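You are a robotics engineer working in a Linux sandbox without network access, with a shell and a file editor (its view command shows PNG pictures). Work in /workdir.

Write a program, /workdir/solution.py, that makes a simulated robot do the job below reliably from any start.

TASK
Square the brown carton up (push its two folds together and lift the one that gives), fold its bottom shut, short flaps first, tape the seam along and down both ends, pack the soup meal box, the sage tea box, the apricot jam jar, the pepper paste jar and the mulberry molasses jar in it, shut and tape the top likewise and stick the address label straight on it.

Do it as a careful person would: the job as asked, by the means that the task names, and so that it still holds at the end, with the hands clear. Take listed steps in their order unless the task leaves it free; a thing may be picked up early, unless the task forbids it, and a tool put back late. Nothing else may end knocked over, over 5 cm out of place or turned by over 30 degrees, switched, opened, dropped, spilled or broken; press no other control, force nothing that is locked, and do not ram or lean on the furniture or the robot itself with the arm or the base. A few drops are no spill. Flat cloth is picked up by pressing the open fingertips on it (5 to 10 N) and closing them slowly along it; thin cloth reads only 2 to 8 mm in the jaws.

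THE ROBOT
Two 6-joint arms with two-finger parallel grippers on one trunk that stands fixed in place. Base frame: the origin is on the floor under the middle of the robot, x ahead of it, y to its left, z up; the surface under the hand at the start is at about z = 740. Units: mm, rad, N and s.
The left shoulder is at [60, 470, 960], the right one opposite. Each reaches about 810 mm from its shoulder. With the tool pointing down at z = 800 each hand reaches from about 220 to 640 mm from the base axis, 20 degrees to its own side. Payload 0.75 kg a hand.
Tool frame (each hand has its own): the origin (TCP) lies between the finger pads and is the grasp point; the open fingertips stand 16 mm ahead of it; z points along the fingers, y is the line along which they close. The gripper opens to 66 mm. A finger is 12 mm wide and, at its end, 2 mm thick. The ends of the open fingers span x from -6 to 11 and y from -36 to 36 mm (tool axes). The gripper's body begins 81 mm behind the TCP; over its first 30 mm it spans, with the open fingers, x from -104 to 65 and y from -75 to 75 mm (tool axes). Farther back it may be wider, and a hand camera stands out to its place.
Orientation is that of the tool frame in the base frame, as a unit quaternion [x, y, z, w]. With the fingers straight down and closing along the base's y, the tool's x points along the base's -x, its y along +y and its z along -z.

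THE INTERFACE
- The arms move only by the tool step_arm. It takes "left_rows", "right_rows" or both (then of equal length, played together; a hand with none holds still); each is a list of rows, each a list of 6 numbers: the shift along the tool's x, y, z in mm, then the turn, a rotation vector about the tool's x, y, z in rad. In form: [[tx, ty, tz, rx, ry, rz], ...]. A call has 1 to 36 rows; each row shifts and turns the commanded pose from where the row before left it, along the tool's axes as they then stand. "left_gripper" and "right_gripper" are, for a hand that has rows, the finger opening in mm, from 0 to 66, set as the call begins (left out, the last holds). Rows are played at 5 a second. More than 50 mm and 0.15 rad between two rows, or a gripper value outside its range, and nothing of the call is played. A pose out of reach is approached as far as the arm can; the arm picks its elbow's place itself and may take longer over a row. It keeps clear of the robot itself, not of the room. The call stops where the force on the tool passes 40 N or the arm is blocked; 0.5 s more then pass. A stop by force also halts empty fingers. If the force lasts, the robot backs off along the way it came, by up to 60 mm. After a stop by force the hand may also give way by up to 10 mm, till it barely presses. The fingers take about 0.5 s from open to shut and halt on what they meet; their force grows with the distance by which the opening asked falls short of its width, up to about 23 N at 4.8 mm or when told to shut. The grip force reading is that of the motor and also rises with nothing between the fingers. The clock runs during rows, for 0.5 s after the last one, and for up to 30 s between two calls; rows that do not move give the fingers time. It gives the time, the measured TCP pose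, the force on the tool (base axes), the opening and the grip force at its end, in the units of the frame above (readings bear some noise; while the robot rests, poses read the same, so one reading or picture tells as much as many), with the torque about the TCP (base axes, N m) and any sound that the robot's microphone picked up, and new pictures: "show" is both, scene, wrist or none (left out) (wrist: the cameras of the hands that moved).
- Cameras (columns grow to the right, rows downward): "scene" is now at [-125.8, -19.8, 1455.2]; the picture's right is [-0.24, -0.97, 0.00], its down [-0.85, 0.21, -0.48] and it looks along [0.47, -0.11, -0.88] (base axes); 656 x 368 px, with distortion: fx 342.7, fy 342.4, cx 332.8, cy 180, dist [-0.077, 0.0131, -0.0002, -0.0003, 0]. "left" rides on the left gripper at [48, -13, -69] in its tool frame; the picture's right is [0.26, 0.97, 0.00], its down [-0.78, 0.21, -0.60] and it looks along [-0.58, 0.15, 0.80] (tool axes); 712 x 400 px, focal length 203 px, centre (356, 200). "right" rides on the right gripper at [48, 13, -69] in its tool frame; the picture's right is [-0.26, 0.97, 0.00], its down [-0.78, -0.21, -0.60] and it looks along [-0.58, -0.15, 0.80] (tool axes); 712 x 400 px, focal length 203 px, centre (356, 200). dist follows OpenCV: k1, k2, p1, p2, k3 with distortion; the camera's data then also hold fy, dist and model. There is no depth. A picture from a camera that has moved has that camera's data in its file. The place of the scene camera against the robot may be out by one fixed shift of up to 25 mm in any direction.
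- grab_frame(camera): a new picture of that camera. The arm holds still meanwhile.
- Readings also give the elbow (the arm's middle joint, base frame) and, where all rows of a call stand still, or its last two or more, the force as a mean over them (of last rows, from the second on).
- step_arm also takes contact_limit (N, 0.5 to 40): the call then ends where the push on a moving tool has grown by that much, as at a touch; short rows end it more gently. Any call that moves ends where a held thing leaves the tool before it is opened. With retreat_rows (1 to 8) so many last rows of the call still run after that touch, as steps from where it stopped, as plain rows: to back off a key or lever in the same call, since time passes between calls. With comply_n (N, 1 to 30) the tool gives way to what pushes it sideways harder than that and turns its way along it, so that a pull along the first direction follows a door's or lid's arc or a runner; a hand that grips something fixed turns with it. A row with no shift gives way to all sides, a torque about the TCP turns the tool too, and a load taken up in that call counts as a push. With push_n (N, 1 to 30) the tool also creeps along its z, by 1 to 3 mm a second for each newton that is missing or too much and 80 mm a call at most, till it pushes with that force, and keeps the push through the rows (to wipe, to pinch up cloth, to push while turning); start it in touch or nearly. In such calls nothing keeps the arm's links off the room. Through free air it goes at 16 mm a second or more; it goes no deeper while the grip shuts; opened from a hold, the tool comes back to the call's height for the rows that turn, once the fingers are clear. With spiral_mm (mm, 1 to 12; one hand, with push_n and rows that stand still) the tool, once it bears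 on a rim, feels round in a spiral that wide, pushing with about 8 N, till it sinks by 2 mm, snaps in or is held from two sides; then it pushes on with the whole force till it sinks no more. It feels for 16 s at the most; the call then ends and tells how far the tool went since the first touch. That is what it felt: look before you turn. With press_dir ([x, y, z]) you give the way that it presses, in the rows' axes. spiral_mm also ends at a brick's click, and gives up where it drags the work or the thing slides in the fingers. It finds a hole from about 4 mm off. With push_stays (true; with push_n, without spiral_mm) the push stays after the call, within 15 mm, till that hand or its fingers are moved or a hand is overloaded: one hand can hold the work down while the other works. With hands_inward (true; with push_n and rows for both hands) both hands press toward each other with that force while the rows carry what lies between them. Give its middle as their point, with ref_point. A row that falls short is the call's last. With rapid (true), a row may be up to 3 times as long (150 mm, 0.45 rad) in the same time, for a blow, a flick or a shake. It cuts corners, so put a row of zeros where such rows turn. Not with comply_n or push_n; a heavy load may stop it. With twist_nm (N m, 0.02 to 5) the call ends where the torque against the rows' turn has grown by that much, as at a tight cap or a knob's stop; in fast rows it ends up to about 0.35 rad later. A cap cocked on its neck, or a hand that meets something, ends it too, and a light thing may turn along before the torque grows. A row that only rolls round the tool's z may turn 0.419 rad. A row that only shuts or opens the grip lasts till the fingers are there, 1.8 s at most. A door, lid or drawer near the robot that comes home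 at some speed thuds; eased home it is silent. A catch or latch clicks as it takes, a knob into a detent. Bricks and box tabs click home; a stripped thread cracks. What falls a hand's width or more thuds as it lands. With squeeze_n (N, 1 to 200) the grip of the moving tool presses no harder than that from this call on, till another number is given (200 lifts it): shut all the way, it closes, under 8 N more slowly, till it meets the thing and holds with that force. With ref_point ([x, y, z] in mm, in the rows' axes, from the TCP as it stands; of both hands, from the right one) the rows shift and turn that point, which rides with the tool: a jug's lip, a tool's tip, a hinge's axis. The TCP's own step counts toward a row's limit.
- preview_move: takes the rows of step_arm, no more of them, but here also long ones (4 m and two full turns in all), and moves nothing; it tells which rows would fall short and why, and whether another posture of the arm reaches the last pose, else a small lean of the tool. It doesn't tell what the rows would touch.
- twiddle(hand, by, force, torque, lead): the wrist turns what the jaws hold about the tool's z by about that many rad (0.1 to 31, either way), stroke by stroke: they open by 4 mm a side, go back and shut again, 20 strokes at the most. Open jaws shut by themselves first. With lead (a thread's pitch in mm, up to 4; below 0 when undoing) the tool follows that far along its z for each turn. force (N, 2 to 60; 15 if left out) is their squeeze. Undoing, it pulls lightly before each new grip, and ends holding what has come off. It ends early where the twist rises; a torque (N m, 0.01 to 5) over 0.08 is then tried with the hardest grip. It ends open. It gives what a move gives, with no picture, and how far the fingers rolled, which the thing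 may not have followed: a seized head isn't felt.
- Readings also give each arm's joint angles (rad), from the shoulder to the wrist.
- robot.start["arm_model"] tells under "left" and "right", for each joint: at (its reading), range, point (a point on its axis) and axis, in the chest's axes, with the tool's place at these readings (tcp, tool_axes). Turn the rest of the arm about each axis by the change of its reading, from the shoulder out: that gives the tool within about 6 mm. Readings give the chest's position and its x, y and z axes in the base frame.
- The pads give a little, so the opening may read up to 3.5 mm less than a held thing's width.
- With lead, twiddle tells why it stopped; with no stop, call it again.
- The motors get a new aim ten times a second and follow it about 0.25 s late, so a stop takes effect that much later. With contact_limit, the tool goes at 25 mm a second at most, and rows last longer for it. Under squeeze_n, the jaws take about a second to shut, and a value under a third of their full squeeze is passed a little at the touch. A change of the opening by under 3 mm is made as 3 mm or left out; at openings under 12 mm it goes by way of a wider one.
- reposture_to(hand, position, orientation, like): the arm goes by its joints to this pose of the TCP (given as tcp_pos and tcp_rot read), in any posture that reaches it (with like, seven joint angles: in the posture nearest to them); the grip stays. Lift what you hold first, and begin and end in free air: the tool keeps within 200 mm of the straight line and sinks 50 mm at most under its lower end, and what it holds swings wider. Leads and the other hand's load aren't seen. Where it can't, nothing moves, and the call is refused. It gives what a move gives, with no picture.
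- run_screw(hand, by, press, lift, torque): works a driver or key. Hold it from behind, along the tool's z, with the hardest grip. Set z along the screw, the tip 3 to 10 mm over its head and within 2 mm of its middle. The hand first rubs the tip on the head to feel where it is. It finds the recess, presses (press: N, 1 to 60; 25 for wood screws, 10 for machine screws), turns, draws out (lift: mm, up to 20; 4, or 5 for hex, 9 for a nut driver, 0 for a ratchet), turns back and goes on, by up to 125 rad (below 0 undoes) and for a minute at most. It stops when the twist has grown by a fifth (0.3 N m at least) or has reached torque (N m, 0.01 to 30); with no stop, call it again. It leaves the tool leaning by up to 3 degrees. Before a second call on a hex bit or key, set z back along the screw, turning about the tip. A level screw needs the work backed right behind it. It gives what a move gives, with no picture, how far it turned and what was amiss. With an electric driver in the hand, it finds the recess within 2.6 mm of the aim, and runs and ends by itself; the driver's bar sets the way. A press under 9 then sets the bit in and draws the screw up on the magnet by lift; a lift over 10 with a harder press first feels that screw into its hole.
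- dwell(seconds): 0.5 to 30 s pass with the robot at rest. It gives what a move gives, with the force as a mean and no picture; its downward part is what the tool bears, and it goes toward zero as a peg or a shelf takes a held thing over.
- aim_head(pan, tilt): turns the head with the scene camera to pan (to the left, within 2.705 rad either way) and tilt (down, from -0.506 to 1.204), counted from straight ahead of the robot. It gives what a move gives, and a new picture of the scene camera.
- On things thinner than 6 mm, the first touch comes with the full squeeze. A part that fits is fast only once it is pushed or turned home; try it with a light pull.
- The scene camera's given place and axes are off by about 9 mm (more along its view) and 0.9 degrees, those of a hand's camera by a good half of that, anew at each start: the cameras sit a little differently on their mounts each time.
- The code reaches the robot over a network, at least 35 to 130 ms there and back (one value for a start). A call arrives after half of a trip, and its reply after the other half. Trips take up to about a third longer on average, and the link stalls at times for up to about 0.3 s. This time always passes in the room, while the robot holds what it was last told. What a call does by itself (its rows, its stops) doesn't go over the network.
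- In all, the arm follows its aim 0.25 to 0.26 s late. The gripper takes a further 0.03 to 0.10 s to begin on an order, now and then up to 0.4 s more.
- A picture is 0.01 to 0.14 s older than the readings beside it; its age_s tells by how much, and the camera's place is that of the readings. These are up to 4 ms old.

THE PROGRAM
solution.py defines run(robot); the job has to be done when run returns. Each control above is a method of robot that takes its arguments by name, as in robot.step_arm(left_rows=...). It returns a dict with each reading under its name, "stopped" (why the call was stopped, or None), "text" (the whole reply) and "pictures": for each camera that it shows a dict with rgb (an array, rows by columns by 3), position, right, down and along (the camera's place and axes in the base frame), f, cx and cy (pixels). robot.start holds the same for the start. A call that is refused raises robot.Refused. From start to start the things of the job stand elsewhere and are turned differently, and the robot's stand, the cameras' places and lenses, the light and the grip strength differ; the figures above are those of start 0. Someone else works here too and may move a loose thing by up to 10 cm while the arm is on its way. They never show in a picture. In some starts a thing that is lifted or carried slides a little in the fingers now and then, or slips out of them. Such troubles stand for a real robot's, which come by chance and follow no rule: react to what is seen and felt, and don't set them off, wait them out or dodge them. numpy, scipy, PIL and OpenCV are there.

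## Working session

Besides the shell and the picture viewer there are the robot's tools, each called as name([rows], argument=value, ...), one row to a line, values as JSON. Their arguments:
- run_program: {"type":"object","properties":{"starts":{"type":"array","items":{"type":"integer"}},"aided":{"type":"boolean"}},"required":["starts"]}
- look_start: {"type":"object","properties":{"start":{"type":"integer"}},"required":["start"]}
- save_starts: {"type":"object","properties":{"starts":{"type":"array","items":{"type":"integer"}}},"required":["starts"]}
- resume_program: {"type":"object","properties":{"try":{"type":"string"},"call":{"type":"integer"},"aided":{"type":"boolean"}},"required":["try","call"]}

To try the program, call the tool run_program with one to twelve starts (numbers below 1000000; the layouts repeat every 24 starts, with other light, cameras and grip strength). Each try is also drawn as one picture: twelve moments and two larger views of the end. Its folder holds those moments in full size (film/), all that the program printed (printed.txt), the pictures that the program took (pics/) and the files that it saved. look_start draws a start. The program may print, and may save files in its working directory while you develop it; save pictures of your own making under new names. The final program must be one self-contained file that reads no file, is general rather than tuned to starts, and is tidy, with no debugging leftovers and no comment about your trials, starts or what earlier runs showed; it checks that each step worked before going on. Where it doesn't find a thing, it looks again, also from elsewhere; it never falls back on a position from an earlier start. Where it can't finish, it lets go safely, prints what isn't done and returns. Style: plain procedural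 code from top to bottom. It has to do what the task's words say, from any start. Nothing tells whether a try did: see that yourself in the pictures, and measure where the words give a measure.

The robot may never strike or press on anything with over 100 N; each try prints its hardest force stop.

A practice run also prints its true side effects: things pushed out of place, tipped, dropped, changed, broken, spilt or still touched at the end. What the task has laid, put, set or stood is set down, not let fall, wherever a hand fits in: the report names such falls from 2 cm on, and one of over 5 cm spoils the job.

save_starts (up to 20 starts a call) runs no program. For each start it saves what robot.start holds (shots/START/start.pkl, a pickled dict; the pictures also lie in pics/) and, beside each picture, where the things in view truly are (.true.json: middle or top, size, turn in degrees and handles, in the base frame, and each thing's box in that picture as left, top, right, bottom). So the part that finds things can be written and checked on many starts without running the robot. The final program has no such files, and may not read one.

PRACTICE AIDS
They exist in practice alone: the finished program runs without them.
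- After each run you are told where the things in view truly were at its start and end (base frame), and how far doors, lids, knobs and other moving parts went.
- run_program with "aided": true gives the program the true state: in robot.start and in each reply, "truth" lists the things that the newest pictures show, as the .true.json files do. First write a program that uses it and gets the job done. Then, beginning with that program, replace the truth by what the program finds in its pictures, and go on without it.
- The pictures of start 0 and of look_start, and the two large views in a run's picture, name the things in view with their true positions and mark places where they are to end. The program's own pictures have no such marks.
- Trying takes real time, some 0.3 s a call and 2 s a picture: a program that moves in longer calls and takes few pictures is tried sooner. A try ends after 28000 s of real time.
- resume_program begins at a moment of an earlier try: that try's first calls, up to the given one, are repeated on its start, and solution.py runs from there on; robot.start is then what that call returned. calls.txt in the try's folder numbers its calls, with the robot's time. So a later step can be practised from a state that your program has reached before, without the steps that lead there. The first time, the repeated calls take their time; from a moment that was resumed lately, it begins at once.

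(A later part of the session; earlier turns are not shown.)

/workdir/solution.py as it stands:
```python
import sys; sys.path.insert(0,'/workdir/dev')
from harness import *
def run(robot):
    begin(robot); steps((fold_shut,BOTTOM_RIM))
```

```bash
cd /workdir; cat src/b_see.py src/c_survey.py
```

```text
# ---------------------------------------------------------------- cameras

TABLE_COLOUR = vec(120, 145, 110)
EDGE_LOSS = 0.5  # pixels by which a thing's colour ends inside its shaded edge


def camera(shot):
    """A picture with its camera's true place, by the calibration in force."""
    if shot.name == 'scene':
        errors = state.errors['scene']
        position, axes, zoom = shot.position + errors[:3], matrix_of(errors[3:6]) @ shot.axes, 1 + errors[6]
    else:
        errors = state.errors[shot.name]
        read, true = forward(shot.name, shot.joints), forward(shot.name, shot.joints + errors[:6])
        position = true[0] + true[1] @ (read[1].T @ (shot.position - read[0]) + errors[6:9])
        axes, zoom = true[1] @ matrix_of(errors[9:]) @ read[1].T @ shot.axes, 1
    return SimpleNamespace(shot=shot, position=position, axes=axes, focal=shot.focal * zoom)


def look(name='scene'):
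    """Take a picture, with its colours brought to a standard light."""
    if name != 'scene':
        call('dwell', seconds=0.5)
    data = call('grab_frame', camera=name)['pictures'][name]
    view = camera(SimpleNamespace(
        name=name, rgb=cv2.GaussianBlur(np.float32(data['rgb']), (0, 0), 0.7),
        joints=None if name == 'scene' else joint_readings(name),
        position=vec(*data['position']), axes=np.column_stack([data['right'], data['down'], data['along']]),
        focal=vec(data['f'], data.get('fy', data['f'])), centre=vec(data['cx'], data['cy']),
        lens=data.get('dist', (0, 0))[:2]))
    if name not in state.gains:
        state.gains[name] = np.float32(TABLE_COLOUR / table_colour(view))
    view.shot.rgb *= state.gains[name]
    return view


def table_colour(view):
    spots = np.stack(np.meshgrid(range(300, 620, 8), range(-650, 330, 8), [TABLE]), -1)[:, :, 0]
    rgb = colours(view, project(view, spots)).reshape(-1, 3)
    rgb = rgb[rgb[:, 1] > 0.55 * np.percentile(rgb[:, 1], 90)]
    green = rgb[:, 1] / (rgb[:, 0] + 1)
    return np.median(rgb[green > np.percentile(green, 90) - 0.1], axis=0)


def bulge(view, flat):
    square = np.minimum((flat ** 2).sum(-1, keepdims=True), 3)
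    return 1 + square * (view.shot.lens[0] + square * view.shot.lens[1])


def project(view, points):
    local = (points - view.position) @ view.axes
    flat = local[..., :2] / np.maximum(local[..., 2:], 5)
    return flat * bulge(view, flat) * view.focal + view.shot.centre


def on_level(view, pixels, height):
    """Where the rays through these pixels meet a level plane."""
    flat = seen = (pixels - view.shot.centre) / view.focal
    for _ in range(8):
        flat = seen / bulge(view, flat)
    rays = flat @ view.axes[:, :2].T + view.axes[:, 2]
    return view.position + rays * (height - view.position[2]) / np.minimum(rays[..., 2:], -1e-3)


def colours(view, pixels):
    """The colours at a two-dimensional array of pixels; black outside the picture."""
    return cv2.remap(view.shot.rgb, np.float32(pixels - 0.5), None, cv2.INTER_LINEAR)


def looking(hand, eye, target, up):
    """The pose that has a hand's camera at eye and shows the target beyond the fingertips."""
    s = SIDE[hand]
    along = unit(vec(-0.38, 0.10 * s, 0.92))
    right = unit(np.cross(vec(-0.78, 0.21 * s, -0.60), along))
    ahead = unit(target - eye)
    across = unit(np.cross(up, ahead))
    axes = np.column_stack([across, np.cross(ahead, across), ahead]) @ np.vstack([right, np.cross(along, right), along])
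    return eye - axes @ vec(48, -13 * s, -69), axes


# ---------------------------------------------------------------- finding things

def paint(red=(-1, 1), blue=(-1, 1), bright=(0, 9999), contrast=(1, 1, 1)):
    """A class of colours, and the blend of channels in which it stands out from the table."""
    return SimpleNamespace(low=vec(red[0], blue[0], bright[0]), high=vec(red[1], blue[1], bright[1]),
                           contrast=vec(*contrast))


CARD = paint((0.015, 0.10), (-0.175, -0.06), (130, 700), (1, -0.83, 0))
GOLD = paint((0, 0.10), (-0.4, -0.18), contrast=(1, 0, -1.1))
RED = paint((0.21, 1), contrast=(1, -0.83, 0))
TAPE = paint((0.09, 0.2), (-0.4, -0.12), contrast=(1, -0.83, 0))
CREAM = paint((-0.03, 0.025), (-0.125, -0.055), (280, 9999), (1, -0.83, 0))
SAGE = paint((-0.12, -0.02), (-0.4, -0.125), contrast=(0, 0.76, -1))
WHITE = paint((-0.045, 0.02), (-0.075, 0.05), (470, 9999))
PAPER = paint((-0.05, 0.03), (-0.06, 0.05), (430, 9999))
BLACK = paint((-0.05, 0.04), (-0.05, 0.08), (0, 330))
GREEN = paint((-0.1, -0.045), (-0.125, -0.05), (200, 700))


def shows(rgb, colour):
    total = rgb.sum(-1)
    tint = np.stack([(rgb[..., 0] - rgb[..., 1]) / (total + 20), (rgb[..., 2] - rgb[..., 1]) / (total + 20), total], -1)
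    return ((tint >= colour.low) & (tint <= colour.high)).all(-1)


def plan(view, height, middle=(450, -130), reach=(300, 680)):
    """The picture as a map of a level plane, 2 mm to a cell: the cells' places and their colours."""
    x, y = (np.arange(m - r, m + r + 1, 2) for m, r in zip(middle, reach))
    places = np.stack(np.meshgrid(x, y, [height], indexing='ij'), -1)[:, :, 0]
    return places, colours(view, project(view, places))


def best_place(places, worth, size, yaws):
    """Where an oblong covers the most worth and has the least around it: (x, y, yaw) and the score."""
    radius = int(np.hypot(*size) / 4) + 6
    cells = 2.0 * np.stack(np.mgrid[-radius:radius + 1, -radius:radius + 1], -1)
    best = None, -np.inf
    for yaw in yaws:
        outside = (np.abs(cells @ rot_z(yaw)[:2, :2]) - vec(*size) / 2).max(-1)
        core, rim = outside < 0, (outside > 2) & (outside < 10)
        kernel = np.float32(core / core.sum() - 0.5 * rim / rim.sum())
        score = cv2.filter2D(np.float32(worth), -1, kernel, borderType=cv2.BORDER_CONSTANT)
        cell = np.unravel_index(score.argmax(), score.shape)
        if score[cell] > best[1]:
            best = vec(*places[cell][:2], yaw), score[cell]
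    return best


def oblong(x, y, z):
    """A level face from the spans of x and y."""
    return np.array([(x[0], y[0], z), (x[1], y[0], z), (x[1], y[1], z), (x[0], y[1], z)], float)


def prism(base, height):
    """The faces of an upright solid over a convex ring of points."""
    up, ring = vec(0, 0, height), np.vstack([base, base[:1]])
    sides = [(a, b, b + up, a + up) for a, b in itertools.pairwise(ring)]
    return np.array(sides + [ring[[0, k, k + 1, k + 2]] + up for k in range(1, len(base) - 1, 2)])


def circle(radius, z):
    return np.array([(radius * cos(a), radius * sin(a), z) for a in range(0, 360, 20)])


def placed(faces, x, y, yaw=0):
    return faces @ rot_z(yaw).T + vec(x, y, 0)


def silhouette(view, faces, scale=1):
    cover = np.zeros(scale * np.array(view.shot.rgb.shape[:2]), np.uint8)
    for face in project(view, faces):
        cv2.fillConvexPoly(cover, np.int32(np.clip(scale * face, -20000, 20000)), 1)
    return cover


def outline(view, faces):
    """Points on the outline that these faces have in a picture, as blends of their corners."""
    corners, cover = faces.reshape(-1, 3), silhouette(view, faces, 4)
    blends, ways = [], []
    for a in range(len(corners)):
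        b = a + 1 if a % 4 < 3 else a - 3
        count = max(1, int(np.linalg.norm(corners[b] - corners[a]) / 8))
        for part in (np.arange(count) + 0.5) / count:
            blends.append(np.bincount([a, b], [1 - part, part], len(corners)))
            ways.append(corners[b] - corners[a])
    blends = np.array(blends)
    points = blends @ corners
    pixels = project(view, points)
    normals = unit(project(view, points + 0.01 * np.array(ways)) - pixels + 1e-9)[:, ::-1] * vec(1, -1)
    sides = np.float32(4 * (pixels[:, None] + 0.6 * np.stack([normals, -normals], 1)))
    covered = np.int8(cv2.remap(cover, sides, None, cv2.INTER_NEAREST))
    outward = covered[:, 1] - covered[:, 0]
    keep = (outward != 0) & ((points - view.position) @ view.axes[:, 2] > 30)
    return blends[keep], pixels[keep], (normals * outward[:, None])[keep]


def find_edges(view, faces, colour, reach):
    """Look across an outline for where the thing's colour ends; what the robot hides is left out."""
    blends, pixels, outward = outline(view, faces)
    if not len(pixels):
        return SimpleNamespace(blends=blends, pixels=pixels, outward=outward, in_sight=0)
    steps = np.arange(-reach - 3, reach + 4)
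    grid = pixels[:, None] + outward[:, None] * steps[:, None]
    rgb = np.mean([colours(view, grid + k * outward[:, None, ::-1] * vec(1, -1)) for k in (-1, 0, 1)], 0)
    level, inside, hidden = rgb @ colour.contrast, shows(rgb, colour), shows(rgb, BLACK)
    drop = level[:, 2:-4] - level[:, 4:-2]
    within, beyond = inside[:, :-6] | inside[:, 1:-5], ~(inside | hidden)[:, 6:]
    score = drop * within * beyond * (1 - 0.3 * np.abs(steps[3:-3]) / reach)
    rows, best = np.arange(len(pixels)), np.clip(score.argmax(1), 1, 2 * reach - 1)
    before, peak, after = (drop[rows, best + k] for k in (-1, 0, 1))
    offset = best - reach + np.clip(0.5 * (before - after) / np.minimum(before - 2 * peak + after, -1e-3), -1, 1)
    found = score[rows, best] > 4
    return SimpleNamespace(blends=blends[found], pixels=(pixels + outward * (offset[:, None] + EDGE_LOSS))[found],
                           outward=outward[found], in_sight=(found | ~hidden.any(1)).sum())


def fit(model, guess, spread, reaches):
    """Adjust a model's figures till its outlines lie on the pictures' edges.

    model(figures) gives a list of (view, faces, colour); spread tells how far each figure may be from
    its guess. The result is the figures and the share of the outlines in sight that lies on an edge.
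    """
    figures, spread = vec(*guess), vec(*spread)
    for reach in reaches:
        edges = [find_edges(*part, reach) for part in model(figures)]

        def misses(trial):
            return np.concatenate([((project(view, edge.blends @ faces.reshape(-1, 3)) - edge.pixels) * edge.outward).sum(1)
                                   for (view, faces, _), edge in zip(model(trial), edges)])

        for _ in range(2):
            miss = misses(figures)
            slopes = np.array([misses(figures + 1e-3 * step) - miss for step in np.diag(spread)]) * 1e3
            weighted = slopes / (1 + (4 * miss / reach) ** 2) / max(1, 0.2 * reach) ** 2
            figures = figures - spread * np.linalg.solve(weighted @ slopes.T + np.eye(len(spread)),
                                                         weighted @ miss + (figures - guess) / spread)
    return figures, (np.abs(misses(figures)) < 0.6 * reach).sum() / max(12, sum(edge.in_sight for edge in edges))


# ---------------------------------------------------------------- survey and calibration

# The flat carton about the middle of its lower long wall; its folds lie at y = 110 and y = -260.
FLAT = np.concatenate([prism(oblong((-127.5, 127.5), (-108, 111), TABLE + 1), 3.5),
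                       prism(oblong((-127.5, 127.5), (-261, -42), TABLE + 9.5), 3.5),
                       [oblong((-124, 124), (-42, 111), TABLE + 9) + np.outer((3, 3, -2.5, -2.5), (0, 0, 1))],
                       [oblong((-124, 124), (-261, -108), TABLE + 4) + np.outer((3.5, 3.5, -3, -3), (0, 0, 1))]])
# The red parts of the lying tape gun about the middle of its handle.
GUN = np.concatenate([prism(oblong((-64, 65), (-12.5, 8.5), TABLE + 16), 27.5),
                      prism(circle(36, TABLE + 52.5) + vec(126, 25, 0), 3)])
LABEL = np.array([oblong((-57.5, 57.5), (-38.5, 38.5), TABLE + 75)])
LID = prism(circle(26, TABLE + 50), 11)
GOODS = {'soup meal box': (52, 85, 28), 'sage tea box': (50, 80, 26), 'apricot jam jar': (52, 52, 61),
         'pepper paste jar': (52, 52, 61), 'mulberry molasses jar': (52, 52, 61)}
JARS = [name for name in GOODS if 'jar' in name]


def shape_of(name):
    """The faces and the colour by which a thing is measured."""
    if name in JARS:
        return LID, GOLD
    if name in GOODS:
        width, length, height = GOODS[name]
        box = prism(oblong((-width / 2, width / 2), (-length / 2, length / 2), TABLE), height)
        return box, SAGE if 'tea' in name else CREAM
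    return {'flat carton': (FLAT, CARD), 'tape gun': (GUN, RED), 'label': (LABEL, PAPER)}[name]


def measure(view, name, guess):
    """x, y and yaw of a thing that is roughly at guess; None if its outline is not there."""
    faces, colour = shape_of(name)
    place, share = fit(lambda f: [(view, placed(faces, *f), colour)], guess, (12, 12, 0.1 if name in JARS else 8),
                       (5, 4, 3) if view.shot.name == 'scene' and name in GOODS else (14, 7, 3))
    return place if share > 0.3 else None


def find_flat_carton(view):
    places, rgb = plan(view, TABLE + 8)
    (x, y, yaw), score = best_place(places, shows(rgb, CARD), (254, 372), range(-60, 61, 5))
    return measure(view, 'flat carton', (x - 75 * sin(yaw), y + 75 * cos(yaw), yaw)) if score > 0.4 else None


def find_gun(view):
    places, rgb = plan(view, TABLE + 40)
    guess, score = best_place(places, shows(rgb, RED), (130, 26), range(-60, 61, 5))
    return measure(view, 'tape gun', guess) if score > 0.4 else None


def find_label(view):
    places, rgb = plan(view, TABLE + 75, (560, 80), (160, 300))
    paper = cv2.morphologyEx(np.uint8(shows(rgb, PAPER)), cv2.MORPH_CLOSE, np.ones((7, 7)))
    guess, score = best_place(places, paper - 1.0 * shows(rgb, BLACK), (114, 76), range(-60, 61, 5))
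    return measure(view, 'label', guess) if score > 0.7 else None


def find_leaflet(view):
    """The room behind the foot of the stand-up leaflet."""
    places, rgb = plan(view, TABLE, (720, -130), (190, 600))
    paper = cv2.morphologyEx(np.uint8(shows(rgb, PAPER)), cv2.MORPH_CLOSE, np.ones((9, 25))) > 0
    foot = paper[10:] & ~paper[:-10] & np.roll(paper, -30, 0)[10:]
    (x, y, yaw), _ = best_place(places[10:], foot, (20, 280), range(-40, 41, 4))
    return block((x + 60 * cos(yaw), y + 60 * sin(yaw)), yaw, (70, 165), TABLE + 230)


def find_good(view, name, near=None, but=()):
    """x, y and yaw of a box, or of any jar, that stands on the table outside the blocks in but; or None."""
    size = GOODS[name]
    level = TABLE + (size[2] - 2 if name in JARS else size[2] / 2 + 4)
    places, rgb = plan(view, level, *([(450, 120), (220, 320)] if near is None else [near[:2], (140, 140)]))
    if name in JARS:
        worth = 1.0 * shows(rgb, GOLD)
    else:
        sage = shows(rgb, SAGE)
        by_sage = cv2.blur(np.float32(sage), (23, 23)) > 0.07
        worth = 1.0 * (sage | shows(rgb, CREAM) | shows(rgb, WHITE)) * (by_sage if 'tea' in name else ~by_sage)
    worth[places[..., 0] < state.table_front + 10] = 0
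    for thing in but:
        worth[beside(places, thing) < 0] = 0
    guess, score = best_place(places, worth, size[:2], [0] if name in JARS else range(-90, 90, 10))
    return measure(view, name, guess) if score > 0.35 else None


def jar_tint(view, place):
    """How much redder and yellower than grey the filling of a jar is."""
    toward = heading(view.position[:2] - place[:2])
    spots = [[vec(*place[:2], TABLE + z) + 25 * rot_z(toward + a)[:, 0] for a in range(-60, 61, 8)] for z in range(8, 44, 3)]
    red, green, blue = colours(view, project(view, np.array(spots))).reshape(-1, 3).T
    tints = np.column_stack([red - green, green - blue]) / (red + green + blue + 20)[:, None]
    return tints[np.argsort(tints @ vec(1, -0.6))[-15:]].mean(0)


def note_place(name, place):
    """Enter where a thing stands, and the room that it takes."""
    state.places[name] = x, y, yaw = place = vec(*place)
    if name in GOODS:
        state.things[name] = block(place, yaw, vec(*GOODS[name][:2]) / 2, TABLE + GOODS[name][2])
    else:
        middle, half, top = {'flat carton': ((0, -75), (128, 187), 14), 'tape gun': ((90, 17), (155, 63), 58),
                             'label': ((15, 0), (72, 60), 76)}[name]
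        state.things[name] = block(placed(vec(*middle, 0), x, y, yaw), yaw, half, TABLE + top)


def views_from_elsewhere():
    """A picture from the head, and then more from other places for as long as they are asked for."""
    yield look()
    for pan, tilt in ((0.1, 0.9), (-0.55, 0.9), (-0.25, 0.93)):
        call('aim_head', pan=pan, tilt=tilt)
        yield look()
    for hand, y in (('left', 250), ('left', 20), ('right', -450)):
        travel(hand, looking(hand, vec(340, y + 60 * SIDE[hand], 1060), vec(460, y, TABLE), vec(1, 0, 0)))
        view = look(hand)
        park(hand)
        yield view


def survey():
    """Find the carton, the gun, the label and the goods."""
    finders = {'flat carton': find_flat_carton, 'tape gun': find_gun, 'label': find_label}
    for view in views_from_elsewhere():
        if 'leaflet' not in state.things:
            state.things['leaflet'] = find_leaflet(view)
            places, rgb = plan(view, TABLE, (300, -100), (150, 350))
            state.table_front = places[np.argmax(shows(rgb, GREEN).mean(1) > 0.25), 0, 0]
        for name in [*finders, *JARS, 'sage tea box', 'soup meal box']:
            if name not in state.places:
                known = [thing for other, thing in state.things.items() if other != 'unknown']
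                place = finders[name](view) if name in finders else find_good(view, name, but=known)
                if place is not None:
                    note_place(name, place)
        missing = [name for name in [*finders, *GOODS] if name not in state.places]
        if not missing:
            break
    else:
        raise Trouble(f'the {missing[0]} is nowhere to be seen')
    del state.things['unknown']
    jars = sorted((state.places[name] for name in JARS), key=lambda place: jar_tint(view, place)[0])
    jars[1:] = sorted(jars[1:], key=lambda place: heading(jar_tint(view, place)))
    for name, place in zip(reversed(JARS), jars):
        note_place(name, place)


def viewpoints(hand, target, count):
    """Postures that show the target to a hand's camera and differ as much as they can."""
    choices = []
    for x, y, z, up in itertools.product(range(230, 500, 60), range(-560, 261, 80), (930, 1000, 1070), range(0, 360, 45)):
        distance = np.linalg.norm(vec(x, y, z) - target)
        if distance < min(2 * (z - TABLE), 420 + 40 * SIDE[hand]):
            pose = looking(hand, vec(x, y, z), target, rot_z(up)[:, 0])
            joints, points = inverse(hand, pose), hull(pose)
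            if (joint_room(joints) > 0.25 and joints[4] > 0.4 and abs(joints[3]) < 1.5
                    and points[:, 2].min() > TABLE + 140 and 150 < points[:, 0].min() and points[:, 0].max() < 560):
                choices.append(joints)
    chosen = choices[:1]
    while len(chosen) < count:
        gaps = np.linalg.norm((np.array(choices)[:, None] - chosen) * vec(2, 2, 2, 1.5, 2, 0.7), axis=2)
        chosen.append(choices[gaps.min(1).argmax()])
    return sorted(chosen, key=lambda joints: joints[5])


def calibrate():
    """Work out how the arms' readings and the cameras' given places are off, from views of the flat carton."""
    for view in views_from_elsewhere():
        place = find_flat_carton(view)
        if place is not None:
            break
    else:
        raise Trouble('the carton is nowhere to be seen')
    shots = [view.shot]
    for hand in SIDE:
        for joints in viewpoints(hand, placed(vec(0, -75, TABLE), *place), 7):
            travel(hand, forward(hand, joints))
            shots.append(look(hand).shot)
        park(hand)
    share = fit_errors(shots, place)
    for hand in SIDE:
        state.aim[hand] = pose_now(hand)
    return share


def fit_errors(shots, place):
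    """Adjust the joints' zeros and the cameras' mounts till all pictures show the flat carton in one place."""
    def model(figures):
        state.errors = dict(zip(('scene', 'left', 'right'), np.split(figures[3:], (7, 19))))
        return [(camera(shot), placed(FLAT, *figures[:3]), CARD) for shot in shots]

    arm = (0.02, 0.015, 0.015, 0.05, 0.035, 0.035, 4, 4, 5, 0.006, 0.006, 0.006)
    figures, share = fit(model, (*place, *np.zeros(31)), (25, 25, 3, 10, 10, 12, 0.01, 0.01, 0.01, 0.015, *arm, *arm),
                         (36, 20, 10, 5, 3, 3))
    model(figures)
    return share
```

```bash
cd /workdir; cat src/d_goods.py src/e_erect.py
```

```text
# ---------------------------------------------------------------- picking and placing

def holding_pose(name, x, y, floor, yaw, pitch):
    """The hand's pose round one of the goods that stands at x, y on a floor."""
    return vec(x, y, floor + (50 if name in JARS else 20 + 16 * (cos(pitch) - 1) + 6 * abs(sin(pitch)))), facing(yaw, pitch)


def merit(hand, name, pose):
    """How much room the open hand has on its way in to a pose; negative if it cannot get there."""
    way = [backed(pose, by) for by in (0, 30, 60, 100)]
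    if not reachable(hand, way + [raised(pose, 120)]):
        return -100
    joints = inverse(hand, pose)
    return min(22, *(clearance(hull(step), [name]) for step in way)) - 2 * abs(joints[3]) - abs(joints[5])


def best_grasp(hand, name, pitches):
    """The merit, yaw and pitch of the best way to take a thing."""
    x, y, yaw = state.places[name]
    return max((merit(hand, name, holding_pose(name, x, y, TABLE, turn, pitch)) - 0.15 * abs(pitch - pitches[0]), turn, pitch)
               for pitch in pitches for turn in (range(-180, 180, 15) if name in JARS else (yaw - 90, yaw + 90)))


def other_things(name):
    return [thing for other, thing in state.things.items() if other != name]


def find_again(name):
    """Look all over the table for one of the goods that is not where it was."""
    park('left', 'right')
    for view in views_from_elsewhere():
        place = find_good(view, name, but=other_things(name))
        if place is not None:
            return note_place(name, place)
    raise Trouble(f'the {name} is nowhere to be seen')


def is_holding(hand, name):
    return abs(opening(hand) - GOODS[name][0] + 1) < 5


def pick_up(hand, name, pitches):
    """Take one of the goods off the table; tells the pitch at which it is held, or None if it cannot be had."""
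    for _ in range(5):
        worth, yaw, pitch = best_grasp(hand, name, pitches)
        if worth < -5:
            return None
        was = state.places[name]
        travel(hand, backed(holding_pose(name, *was[:2], TABLE, yaw, pitch), 100))
        if opening(hand) < 64:
            set_grip(hand, 66)
        place = find_good(look(hand), name, was, other_things(name))
        if place is None:
            find_again(name)
            continue
        note_place(name, place)
        turn = 0 if name in JARS else wrap(place[2] - was[2], 180)
        pose = holding_pose(name, *place[:2], TABLE, yaw + turn, pitch)
        if np.linalg.norm(place[:2] - was[:2]) > 20 or abs(turn) > 15 or not reachable(hand, [pose], room=0.03):
            continue
        go(hand, backed(pose, 45), step=25)
        settle(hand)
        go(hand, backed(pose, 38), step=5)
        if not go(hand, pose, step=5, contact_limit=12):
            set_grip(hand, 0)
            if is_holding(hand, name):
                state.load[hand] = 1.5 if name in JARS else 0.5, (0, 0, 0)
                return pitch
            set_grip(hand, 66)
        go(hand, backed(pose, 100), step=20)
    raise Trouble(f'the {name} cannot be picked up')


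def carry(hand, name, pose):
    """Take what the hand holds to just above a pose, no higher than need be; tells if it is still held."""
    start, joints = pose_now(hand), joints_now(hand)
    load = circle(28, -50) if name in JARS else circle(48, -20)
    turn = wrap(heading(pose[1][:, 1]) - heading(start[1][:, 1]))
    for height, whole in itertools.product(range(30, 220, 15), (turn, turn - 360 * np.sign(turn))):
        way = [(vec(*(start[0] + part * (pose[0] - start[0]))[:2], start[0][2] + height), rot_z(part * whole) @ start[1])
               for part in np.linspace(0, 1, 25)]
        way[-1] = way[-1][0], pose[1]
        if (way[-1][0][2] > pose[0][2] + 25 and reachable(hand, way, joints, 0.03)
                and min(clearance(np.vstack([hull(step, 52), step[0] + load]), [name]) for step in way) > 10):
            go(hand, way, step=25)
            return is_holding(hand, name)
    raise Trouble(f'there is no way to carry the {name}')


def set_down(hand, pose):
    """Lower what the hand holds to a pose, let go and withdraw."""
    go(hand, raised(pose, 24), step=15)
    settle(hand)
    go(hand, raised(pose, 16), step=4)
    go(hand, raised(pose, -2), step=4, contact_limit=8)
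    state.load[hand] = NO_LOAD
    set_grip(hand, 62)
    go(hand, raised(state.aim[hand], 75), step=15)


def free_spots(name, xs, ys):
    """Places on the table's top for one of the goods, with the room that each has."""
    things = other_things(name) + [block(state.places[box], state.places[box][2], (62, 15), 0)
                                   for box in GOODS if box not in JARS + [name]]
    spots = []
    for x, y in itertools.product(xs, ys):
        room = min(beside(vec(x, y, 0), thing) for thing in things) - GOODS[name][1] / 2
        if x > state.table_front + 50 and room > 8:
            spots.append((room, x, y))
    return spots


def shift_good(hand, name, xs, ys):
    """Move one of the goods to the roomiest of some places; tells if it is there now."""
    pitch = pick_up(hand, name, (0, 10, 20, 30, 40, -10, -20))
    if pitch is None:
        return False
    spots = sorted(free_spots(name, xs, ys), key=lambda spot: -min(spot[0], 45) - 0.1 * spot[2] * SIDE[hand])[:12]
    _, x, y, yaw = max((merit(hand, name, holding_pose(name, x, y, TABLE, yaw, pitch)) - 0.5 * k, x, y, yaw)
                       for k, (_, x, y) in enumerate(spots + [(0, *state.places[name][:2])]) for yaw in range(-180, 180, 30))
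    pose = holding_pose(name, x, y, TABLE, yaw, pitch)
    if not carry(hand, name, pose):
        find_again(name)
        return False
    set_down(hand, pose)
    note_place(name, (x, y, yaw + 90))
    return True


def clear_goods():
    """Move the goods out of the way of the work on the carton, to where the left hand can take them."""
    for attempt in range(14):
        astray = [name for name in GOODS if state.places[name][1] < 208]
        if not astray:
            astray = [name for name in GOODS if attempt < 8 and best_grasp('left', name, packing_pitches(name))[0] < 0]
        if not astray:
            return park('left')
        worth, name = max((best_grasp('left', name, (0, 10, 20, 30, 40))[0], name) for name in astray)
        if worth > -3:
            shift_good('left', name, range(260, 561, 20), range(215, 346, 13))
        else:
            park('left')
            shift_good('right', name, range(280, 461, 20), range(-40, 101, 20))
            park('right')
    raise Trouble('the goods cannot be moved out of the way')


def packing_pitches(name):
    return (5,) if name in JARS else (20,)


# ---------------------------------------------------------------- setting the carton up

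def locate_flat_carton():
    for view in views_from_elsewhere():
        place = find_flat_carton(view)
        if place is not None:
            note_place('flat carton', place)
            return place
    raise Trouble('the flat carton is nowhere to be seen')


def drag_flat_carton():
    """Slide the flat carton under two fingertips to where both hands have room at its folds."""
    gun = state.places['tape gun']
    goal = vec(max(320, gun[0] - 70), gun[1] + 433, 0)
    for _ in range(6):
        park('right')
        place = locate_flat_carton()
        if (np.abs(place - goal) < (15, 15, 5)).all():
            return

        def over(part, height=0):
            x, y, yaw = place + part * (goal - place)
            return tip_at(placed(vec(0, -75, TABLE + 12 + height), x, y, yaw), facing(90 + yaw))

        travel('right', over(0, 70))
        set_grip('right', 66)
        height = touch_down('right', over(0))
        pull = vec(*3 * unit(goal - place)[:2], -10)
        go('right', [pressing('right', over(part, height), pull) for part in np.linspace(0, 1, 8)], step=10, turn=0.04)
        go('right', raised(pose_now('right'), 70), step=15)
    raise Trouble('the flat carton cannot be slid into place')


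def fold_aim(hand, place, level, angle, force=0, off=0):
    """A hand's aim at its fold of the lying carton, whose short walls stand at this angle and bear this force.

    The left hand is a stop on the table; the right one has the upper edge of its fingertips in the fold's
    notch. The carton is let slide to the right as it rises.
    """
    bending = np.interp(angle, (5, 20), (0, 4)) * (force > 0)
    push = force * vec(0, cos(angle), -sin(angle)) + bending * vec(0, sin(angle), cos(angle))
    if hand == 'left':
        axes, tip = facing(-90, np.interp(angle, (40, 90), (35, 44)), -90), TIP
        point, push = vec(0, 113 + off, level), vec(0, -push[1], -2 - 0.4 * push[1])
    else:
        axes, tip = facing(90, np.interp(angle, (40, 130), (36, 0))), (-6, 0, 16)
        point = vec(0, -111 - 150 * cos(angle) - off, level + 2 + 150 * sin(angle))
    frame, slide = rot_z(place[2]), vec(0, np.interp(angle, (15, 50), (0, 50)), 0)
    return pressing(hand, tip_at(placed(point - slide, *place), frame @ axes, tip), frame @ push, tip)


def square_up(last=138):
    """Push the folds together, lift the right one and bend the walls past square, for they spring back."""
    place, level = locate_flat_carton(), {}

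    def push(hands, *stages):
        return move({hand: [fold_aim(hand, place, level[hand], *stage) for stage in stages] for hand in hands}, step=6)

    for hand in SIDE:
        pose = fold_aim(hand, place, TABLE, 2, off=16)
        travel(hand, raised(pose, 70))
        set_grip(hand, 0 if hand == 'left' else 66)
        level[hand] = TABLE + touch_down(hand, pose)
    push(SIDE, (2, 0), (2, 10), (10, 10), (12, 20), (15, 20), (25, 13), (40, 9))
    span = np.linalg.norm(backed(pose_now('left'), -16)[0] - backed(pose_now('right'), -16)[0])
    push(SIDE, (50, 9), (60, 10), (70, 12), (80, 15), (93, 17))
    go('left', [raised(fold_aim('left', place, level['left'], 93, off=off), height) for off, height in ((22, 6), (90, 110))], step=15)
    park('left')
    push(['right'], (100, 16), (110, 13), (120, 10), (130, 8), (last, 8))
    call('dwell', seconds=4); look()
    push(['right'], *((angle, 3) for angle in (130, 120, 110, 100)))
    nudge('right', (0, -20, 50))
    park('right')
    del state.things['flat carton']
    state.carton = place - 55 * rot_z(place[2])[:, 1]
    print('span', span, locate_carton(LYING))


def stand_up(rim, y):
    """Take the lying carton by its upper near flap and stand it on its far end, with that flap's hinge at rim."""
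    place = state.carton
    start = placed(vec(-50.5, 0, TABLE + 155), *place)
    end = vec(max(345, state.table_front + 92) + 77, y, rim)

    def holding(hinge, yaw, pitch, back=35):
        return backed((hinge, rot_z(yaw) @ rot_y(pitch) @ facing(10, 90, -90)), back)

    travel('right', raised(holding(start, place[2], 25, 130), 60))
    set_grip('right', 66)
    go('right', [raised(holding(start, place[2], 25, back), -12) for back in (120, 35)], step=15)
    go('right', holding(start, place[2], 25), step=4, wait=3, grip=0); look()
    if opening('right') < 1:
        raise Trouble('the flap was missed')
    state.load['right'] = 1, (0, 0, 90)
    go('right', [holding(start + vec(20, 0, 40), place[2], 35), holding(vec(end[0] - 70, y, 970), 0, 55),
                 holding(vec(end[0] - 25, y, max(960, rim + 75)), 0, 80), holding(end + vec(0, 0, 50), 0, 96)], step=15); look()
    go('right', [holding(end + vec(0, 0, 20), 0, 96), holding(end + vec(0, 0, -2), 0, 92)], step=6); look()
    state.load['right'] = NO_LOAD
    set_grip('right', 66)
    nudge('right', (0, 0, 90))
    state.carton = vec(end[0] - 77, y, 0)
    note_carton(rim + 77)
    park('right')
```

```bash
cd /workdir; cat dev/job.py; grep -n "def gunpose" -A25 dev/mot.py; for r in 058 059 060 061; do echo "--- $r"; cat runs/$r*/solution.py; done
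```

```text
from mot import *
def shiftgood(n,to,z,fix=(0,0),yaw=None):
    c=C(n); p=V(c[0],c[1],z)
    if yaw is None: yaw=-60 if 'jar' in n else (T(n)['yaw']+90+150)%180-150
    R=reachori('left',p+V(0,0,60),yaw)
    one('left',[(p+V(0,0,110),R),(p+V(0,0,60),R)],grip=66)
    e=meas('left')[0]-W.cmd['left'][0]
    shift('left',[-e[0]+fix[0],-e[1]+fix[1],-25],step=10,show='wrist')
    shift('left',[0,0,-35],step=12,show='wrist')
    grip('left',0,hold=4)
    shift('left',[0,0,90],step=25)
    q=V(*to,z+2)
    one('left',[(q+V(0,0,90),R),(q+V(0,0,20),R)])
    one('left',(q-V(0,0,3),R),step=8)
    grip('left',66)
    shift('left',[0,0,100])
def drag(to):
    c,Z=cframe(); R=ori(90,0); p=c+Z@V(0,-60,0); d=V(*to,c[2])-c
    one('right',[tip([*p[:2],900],R),tip([*p[:2],766],R)],grip=66)
    touch('right',V(0,0,-35)); shift('right',[0,0,-4])
    shift('right',d,step=12)
    shift('right',[0,0,100],show='scene')
def theta():
    for t in W.last['truth']:
        if t['name'] in('brown carton left wall','brown carton right wall'): return t['now']
    for t in W.last['truth']:
        if t['name']=='brown carton back wall': return 180-t['now']
def square(slide=60):
    c,Z=cframe(); c[2]=740
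    RL=Z@ori(-90,37,-90); RR=Z@ori(90,36)
    L=c+Z@V(-14,110,0); Rr=c+Z@V(-6,-260,0)
    move(left=tip(L+V(0,25,90),RL),right=tip(Rr+V(0,-25,90),RR),left_gripper=0,right_gripper=46)
    move(left=tip(L+V(0,14,18),RL),right=tip(Rr+V(0,-22,18),RR),step=15)
    touch('left',V(0,0,-35)),touch('right',V(0,0,-35))
    move(left=(W.cmd['left'][0]+Z@V(-6,-22,-3),RL),right=(W.cmd['right'][0]+Z@V(0,26,0),RR),step=5)
    z0=meas('right')[0][2]
    shift('right',[0,0,26],step=6)
    shift('right',Z@V(0,20,0),step=4,show='scene')
    p=meas('right')[0]; p0=V(W.cmd['right'][0][0],p[1]-3,z0); od=W.cmd['right'][0][1]-p[1]; l0=W.cmd['left'][0]
    def at(a,o=0,dz=0,s=0):
        t=np.radians(a); return p0+Z@V(0,150*(1-np.cos(t))+o-s*slide,150*np.sin(t)-5+dz),RR
    one('right',[at(20,od*0.7),at(35,od*0.4)],step=8,show='scene')
    move(right=[at(50,6,0,.2),at(65,3,0,.5),at(75,2,0,.8),at(83,2,-2,1)],left=[(l0+Z@V(4,-s*slide,2),RL) for s in(.2,.5,.8,1)],step=8,show='both')
    shift('left',Z@V(0,25,8),step=8); shift('left',Z@V(-20,110,110),show='scene')
    one('right',at(90,3,-2,1),step=5,show='both')
    top=V(W.cmd['right'][0][0],*meas('right')[0][1:])
    def over(a,dz=0):
        t=np.radians(a); return top+Z@V(0,-150*np.cos(t)+3,150*(np.sin(t)-1)+dz),RR
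    one('right',[over(100,-4),over(110,-4),over(117,-4)],step=5,show='both')
    wait(10)
    one('right',[over(105,3),over(90,6)],step=5,show='scene')
    shift('right',Z@V(0,-50,30),show='scene')
    wait(3); snap()
def cstate():
    """centre and frame of the carton from the truth"""
    l,r=C('brown carton left wall'),C('brown carton right wall')
    return (l+r)/2,unit(l-r)
def sq_pose(h,c,Z,beta,phi,half):
    R=Z@squeeze_ori(h,beta,phi,True)
    return tip(c+Z@V(0,SIDE[h]*half,0),R)
def both(c,Z,beta,phi,half): return {h:sq_pose(h,c,Z,beta,phi,half) for h in SIDE}
def bothway(lst,**kw): return move(left=[p['left'] for p in lst],right=[p['right'] for p in lst],**kw)
def cz(z=917):
    c,y=cstate(); c[2]=z
    return c,rz(np.radians((T('brown carton')['yaw']+90+90)%180-90))
def takegun(p0=15,p1=35):
    t=T('red tape gun'); G=rz(np.radians(10)); p=V(*t['handles'][0])+G@V(8,0,0); R=ori(10,p0)
    one('right',jpath('right',(p+V(0,0,170),R)),grip=66)
    one('right',(p+V(0,0,30),R))
    e=meas('right')[0]-W.cmd['right'][0]; p=p-e*V(1,1,0)
    one('right',(p-V(0,0,3),R),step=10)
    grip('right',0,hold=5)
    L=235
    one('right',[(p+G@V(L*(1-np.cos(t)),0,L*np.sin(t)+2),ori(10,p0+(p1-p0)*t/(np.pi/2))) for t in np.radians(np.arange(5,96,5))],step=15)
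    shift('right',[0,0,150],step=20)
def sidehold(c,Z,along,across,z,yaw=-20,pitch=55): return tip(c+Z@V(across,along,z),Z@ori(yaw,pitch))
def cz(z=917):
    t=T('brown carton inside'); c=V(*t['top']); c[2]=z
    return c,rz(np.radians((t['yaw']+90+90)%180-90))
class Gun:
    def __init__(s,flip,z=917):
        s.c,s.Z=cz(z); s.k=1 if flip else -1; s.yaw=np.degrees(np.arctan2(s.Z[1,0],s.Z[0,0]))+180*flip
    def at(s,u,z,lean,x=0): return gunpose(s.c+s.Z@V(x,s.k*u,z),lean,s.yaw)
    def go(s,*p,step=5,astep=.04,**k):
        v=W.verbose; W.verbose=False
        r=one('right',[s.at(*a) for a in p],step=step,astep=astep,**k); W.verbose=v
        o=s.Z.T@(roller()-s.c)
        print('#%d'%W.n,p[-1],'roller u%.0f z%.0f x%.0f'%(s.k*o[1],o[2],o[0]),'F',(s.Z.T@force('right')).round(),'T%.2f'%(s.Z.T@W.last['right_ft_torque'])[0],s.true() if r['pictures'] else '','w%.1f'%r['right_gripper_width'],[l for l in r['text'].split('\n') if 'heard' in l],r['stopped'] or '',tsum().split(' back')[0] if r['pictures'] else '')
        return r
    def true(s):
        if not any(t['name']=='red tape gun' for t in W.last['truth']): return ''
        o,G=gun_truth(); p,R=meas('right'); o=s.Z.T@(p+R@o-s.c); a=(s.Z.T@R@G)[:,0]
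        return 'TRUE u%.0f z%.0f x%.0f lean%.0f side%.0f'%(s.k*o[1],o[2],o[0],np.degrees(np.arctan2(-s.k*a[1],-a[2])),np.degrees(a[0]))
def putgun(home,p0=15,p1=35):
    G=rz(np.radians(10)); p=V(*home)+G@V(8,0,0); L=235
    arc=[(p+G@V(L*(1-np.cos(t)),0,L*np.sin(t)+2),ori(10,p0+(p1-p0)*t/(np.pi/2))) for t in np.radians(np.arange(90,-1,-5))]
    one('right',[(arc[0][0]+V(0,0,110),arc[0][1]),(arc[0][0]+V(0,0,30),arc[0][1])],step=25,astep=.06,show='scene')
    one('right',arc[2:10],step=12,show='scene')
    one('right',arc[10:],step=12,show='scene')
    grip('right',66); shift('right',[0,0,120],show='scene')
def flip_pose(h,c,Z,beta,phi,half,roll0=0):
    s=SIDE[h]
    R=Z@ry(np.radians(phi))@ori(-90*s,90,roll0)
    R=Rot.from_rotvec(Z@V(1,0,0)*s*np.radians(90-beta)).as_matrix()@R
    return tip(c+Z@V(0,s*half,0),R)
def rollover(xe=400,ye=-190):
    c,Z=cz(888); G=c+Z@V(-48,0,0); y0=np.arctan2(Z[1,0],Z[0,0])
    def P(G,psi,F,half=113.5,yaw=y0,b=84):
        Y=rz(yaw); return {h:pressed(h,flip_pose(h,G,Y,b,35+psi,half,0),Y@V(0,-SIDE[h]*F,0)) for h in SIDE}
    for h in SIDE: one(h,jpath(h,P(G+V(0,0,130),0,0,170,b=60)[h]),grip=36)
    bothway([P(G,0,0,145)],step=20)
    bothway([P(G,0,0),P(G,0,12)],step=5,show='scene')
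    way=[]
    for psi in range(0,91,10):
        t=np.radians(psi); k=np.sin(t)
        way.append(P(V(*(G[:2]*(1-k)+V(xe,ye)*k),740+25+148*np.cos(t)+126*np.sin(t)),psi,12,yaw=y0*(1-k)))
    bothway(way[:5],step=10,astep=.07,show='scene'); bothway(way[5:],step=10,astep=.07,show='scene')
    E=V(xe,ye,860)
    bothway([P(E,90,12,yaw=0)],step=6,show='scene')
    bothway([P(E,90,0,yaw=0),P(E,90,0,150,yaw=0)],step=6)
    bothway([P(E+V(0,0,140),90,0,190,yaw=0,b=60)],show='scene')
def standup(H,Z,to,zh):
    def at(H,Z,a,back=35):
        R=Z@ry(np.radians(a))@ori(10,90,-90); return H-R[:,2]*back,R
    one('right',jpath('right',at(H+V(0,0,80),Z,25,140)),grip=66)
    one('right',at(H,Z,25,115))
    one('right',at(H,Z,25,35),step=15,show='scene')
    grip('right',0,hold=4,show='scene')
    I=np.eye(3); E=V(to[0]+77,to[1],zh)
    one('right',[at(H+V(20,0,40),Z,35),at(V(E[0]-70,E[1],970),I,55),at(V(E[0]-25,E[1],max(960,zh+75)),I,80),at(E+V(0,0,50),I,96)],step=15,show='scene')
    one('right',[at(E+V(0,0,20),I,96),at(E+V(0,0,-2),I,92)],step=6,show='scene')
    grip('right',66)
    shift('right',[0,-20,90],show='scene')
def topframe():
    c,y=cstate(); c[2]=841; y=y*np.sign(y[1])
    return c,rz(np.arctan2(-y[0],y[1]))
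def flaparc(c,Z,side,a,r,R,along=0):
    """side: unit vector from the middle to the wall; a: the flap's angle inward from upright"""
    n=V(*side,0); t=np.radians(a); half=112 if side[1] else 77
    return tip(c+Z@(n*(half-r*np.sin(t))+V(0,0,r*np.cos(t)-(3 if side[1] else 0))+V(abs(n[1]),abs(n[0]),0)*along),Z@R)
115:def gunpose(roller,lean,yaw=0):
116-    o,G=W.memo['gun']
117-    Gw=rz(np.radians(yaw))@rx(np.radians(lean))@np.column_stack([V(0,0,-1),V(0,1,0),V(1,0,0)])
118-    R=Gw@G.T
119-    return V(*roller)-R@o,R
120-def roller():
121-    p,R=meas('right'); return p+R@W.memo['gun'][0]
122-def T(n): return W.truth[n]
123-def C(n): return V(*W.truth[n]['centre'])
124-def settle(h,P,tol=1.5,n=3,**kw):
125-    """go to P and work off the arm's lag"""
126-    one(h,P,**kw)
127-    for i in range(n):
128-        e=P[0]-meas(h)[0]
129-        if np.abs(e).max()<tol: break
130-        one(h,(W.cmd[h][0]+e,P[1]))
131-def reachori(h,p,yaw,least=0):
132-    """the most upright tool at p with closing axis across yaw, leaning away from the shoulder"""
133-    out=unit((p-shoulder(h))*V(1,1,0))
134-    for lean in range(least,70,2):
135-        R=Rot.from_rotvec(np.cross(V(0,0,-1),out)*np.radians(lean)).as_matrix()@ori(yaw)
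136-        if np.linalg.norm(p-R[:,2]*HAND-shoulder(h))<585: return R
137-def squeeze_ori(h,beta,phi,flip=False):
138-    """fingers toward the carton's end wall (beta off the vertical), turned about y by phi; camera on the low side"""
139-    s=SIDE[h]
140-    R=ori(-90*s,beta,180 if flip else 0)
--- 058
import sys; sys.path.insert(0,'/workdir/dev')
from job import *
def run(robot):
    begin(robot); W.nogun=False
    one('right',(V(380,-380,1230),ori(0,40)),step=25,astep=.04,hold=3)
    one('right',(V(400,-380,1180),ori(0,20)),step=25,astep=.04,show='both')
    W.memo['gun']=gun_truth(); print(W.memo['gun'][0],W.memo['gun'][1]*100)
    g=Gun(False)
    g.go((100,110,30,40),(-80,90,35,40),(-145,60,36,20),(-145,10,28),(-140,-33,16),step=25,astep=.06,show='both')
    for u,l in ((-110,8),(-90,4),(-78,2),(-68,2),(-60,2)): g.go((u,-30,l),show='scene')
    for z in (-15,0,12): g.go((-60,z,3),show='scene')
--- 059
import sys; sys.path.insert(0,'/workdir/dev')
from job import *
def run(robot):
    begin(robot); W.nogun=False
    snap()
    g=Gun(False); print(g.c,g.yaw)
    g.go((-118,30,14,8),(-126,72,28,20),show='scene')
    g.go((-100,74,28,22),show='scene')
    for z,x in ((55,20),(35,14),(22,8),(14,6)): g.go((-98,z,26,x),show='scene')
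    for u in (-70,-40,-10,20,50,80): g.go((u,14,26+(u+100)/15,6),show='scene')
--- 060
import sys; sys.path.insert(0,'/workdir/dev')
from job import *
def run(robot):
    begin(robot); W.nogun=False
    g=Gun(False); print(g.c,g.yaw)
    for p in ((100,6,42,2),(120,8,46,2),(136,6,50,2),(132,-5,52,2),(115,-8,52,2),(100,-8,52,2),(90,-8,52,2),(90,-20,52,2),(90,-32,52,2),(95,-32,44,2),(100,-32,36,2),(105,-32,28,2),(110,-32,20,2)): g.go(p,show='scene')
--- 061
import sys; sys.path.insert(0,'/workdir/dev')
from job import *
def run(robot):
    begin(robot); W.nogun=False
    g=Gun(False); print(g.c,g.yaw)
    g.go((190,-20,20,2),(230,70,20,2),step=20)
    shift('left',[-20,40,120],step=20)
    one('left',(V(280,150,1100),ori(-30,30)),step=30)
    snap()
    c,Z=cz()
    P=campose('left',c+Z@V(-20,260,40),c+Z@V(0,110,-30))
    one('left',jpath('left',P),show='wrist')
```

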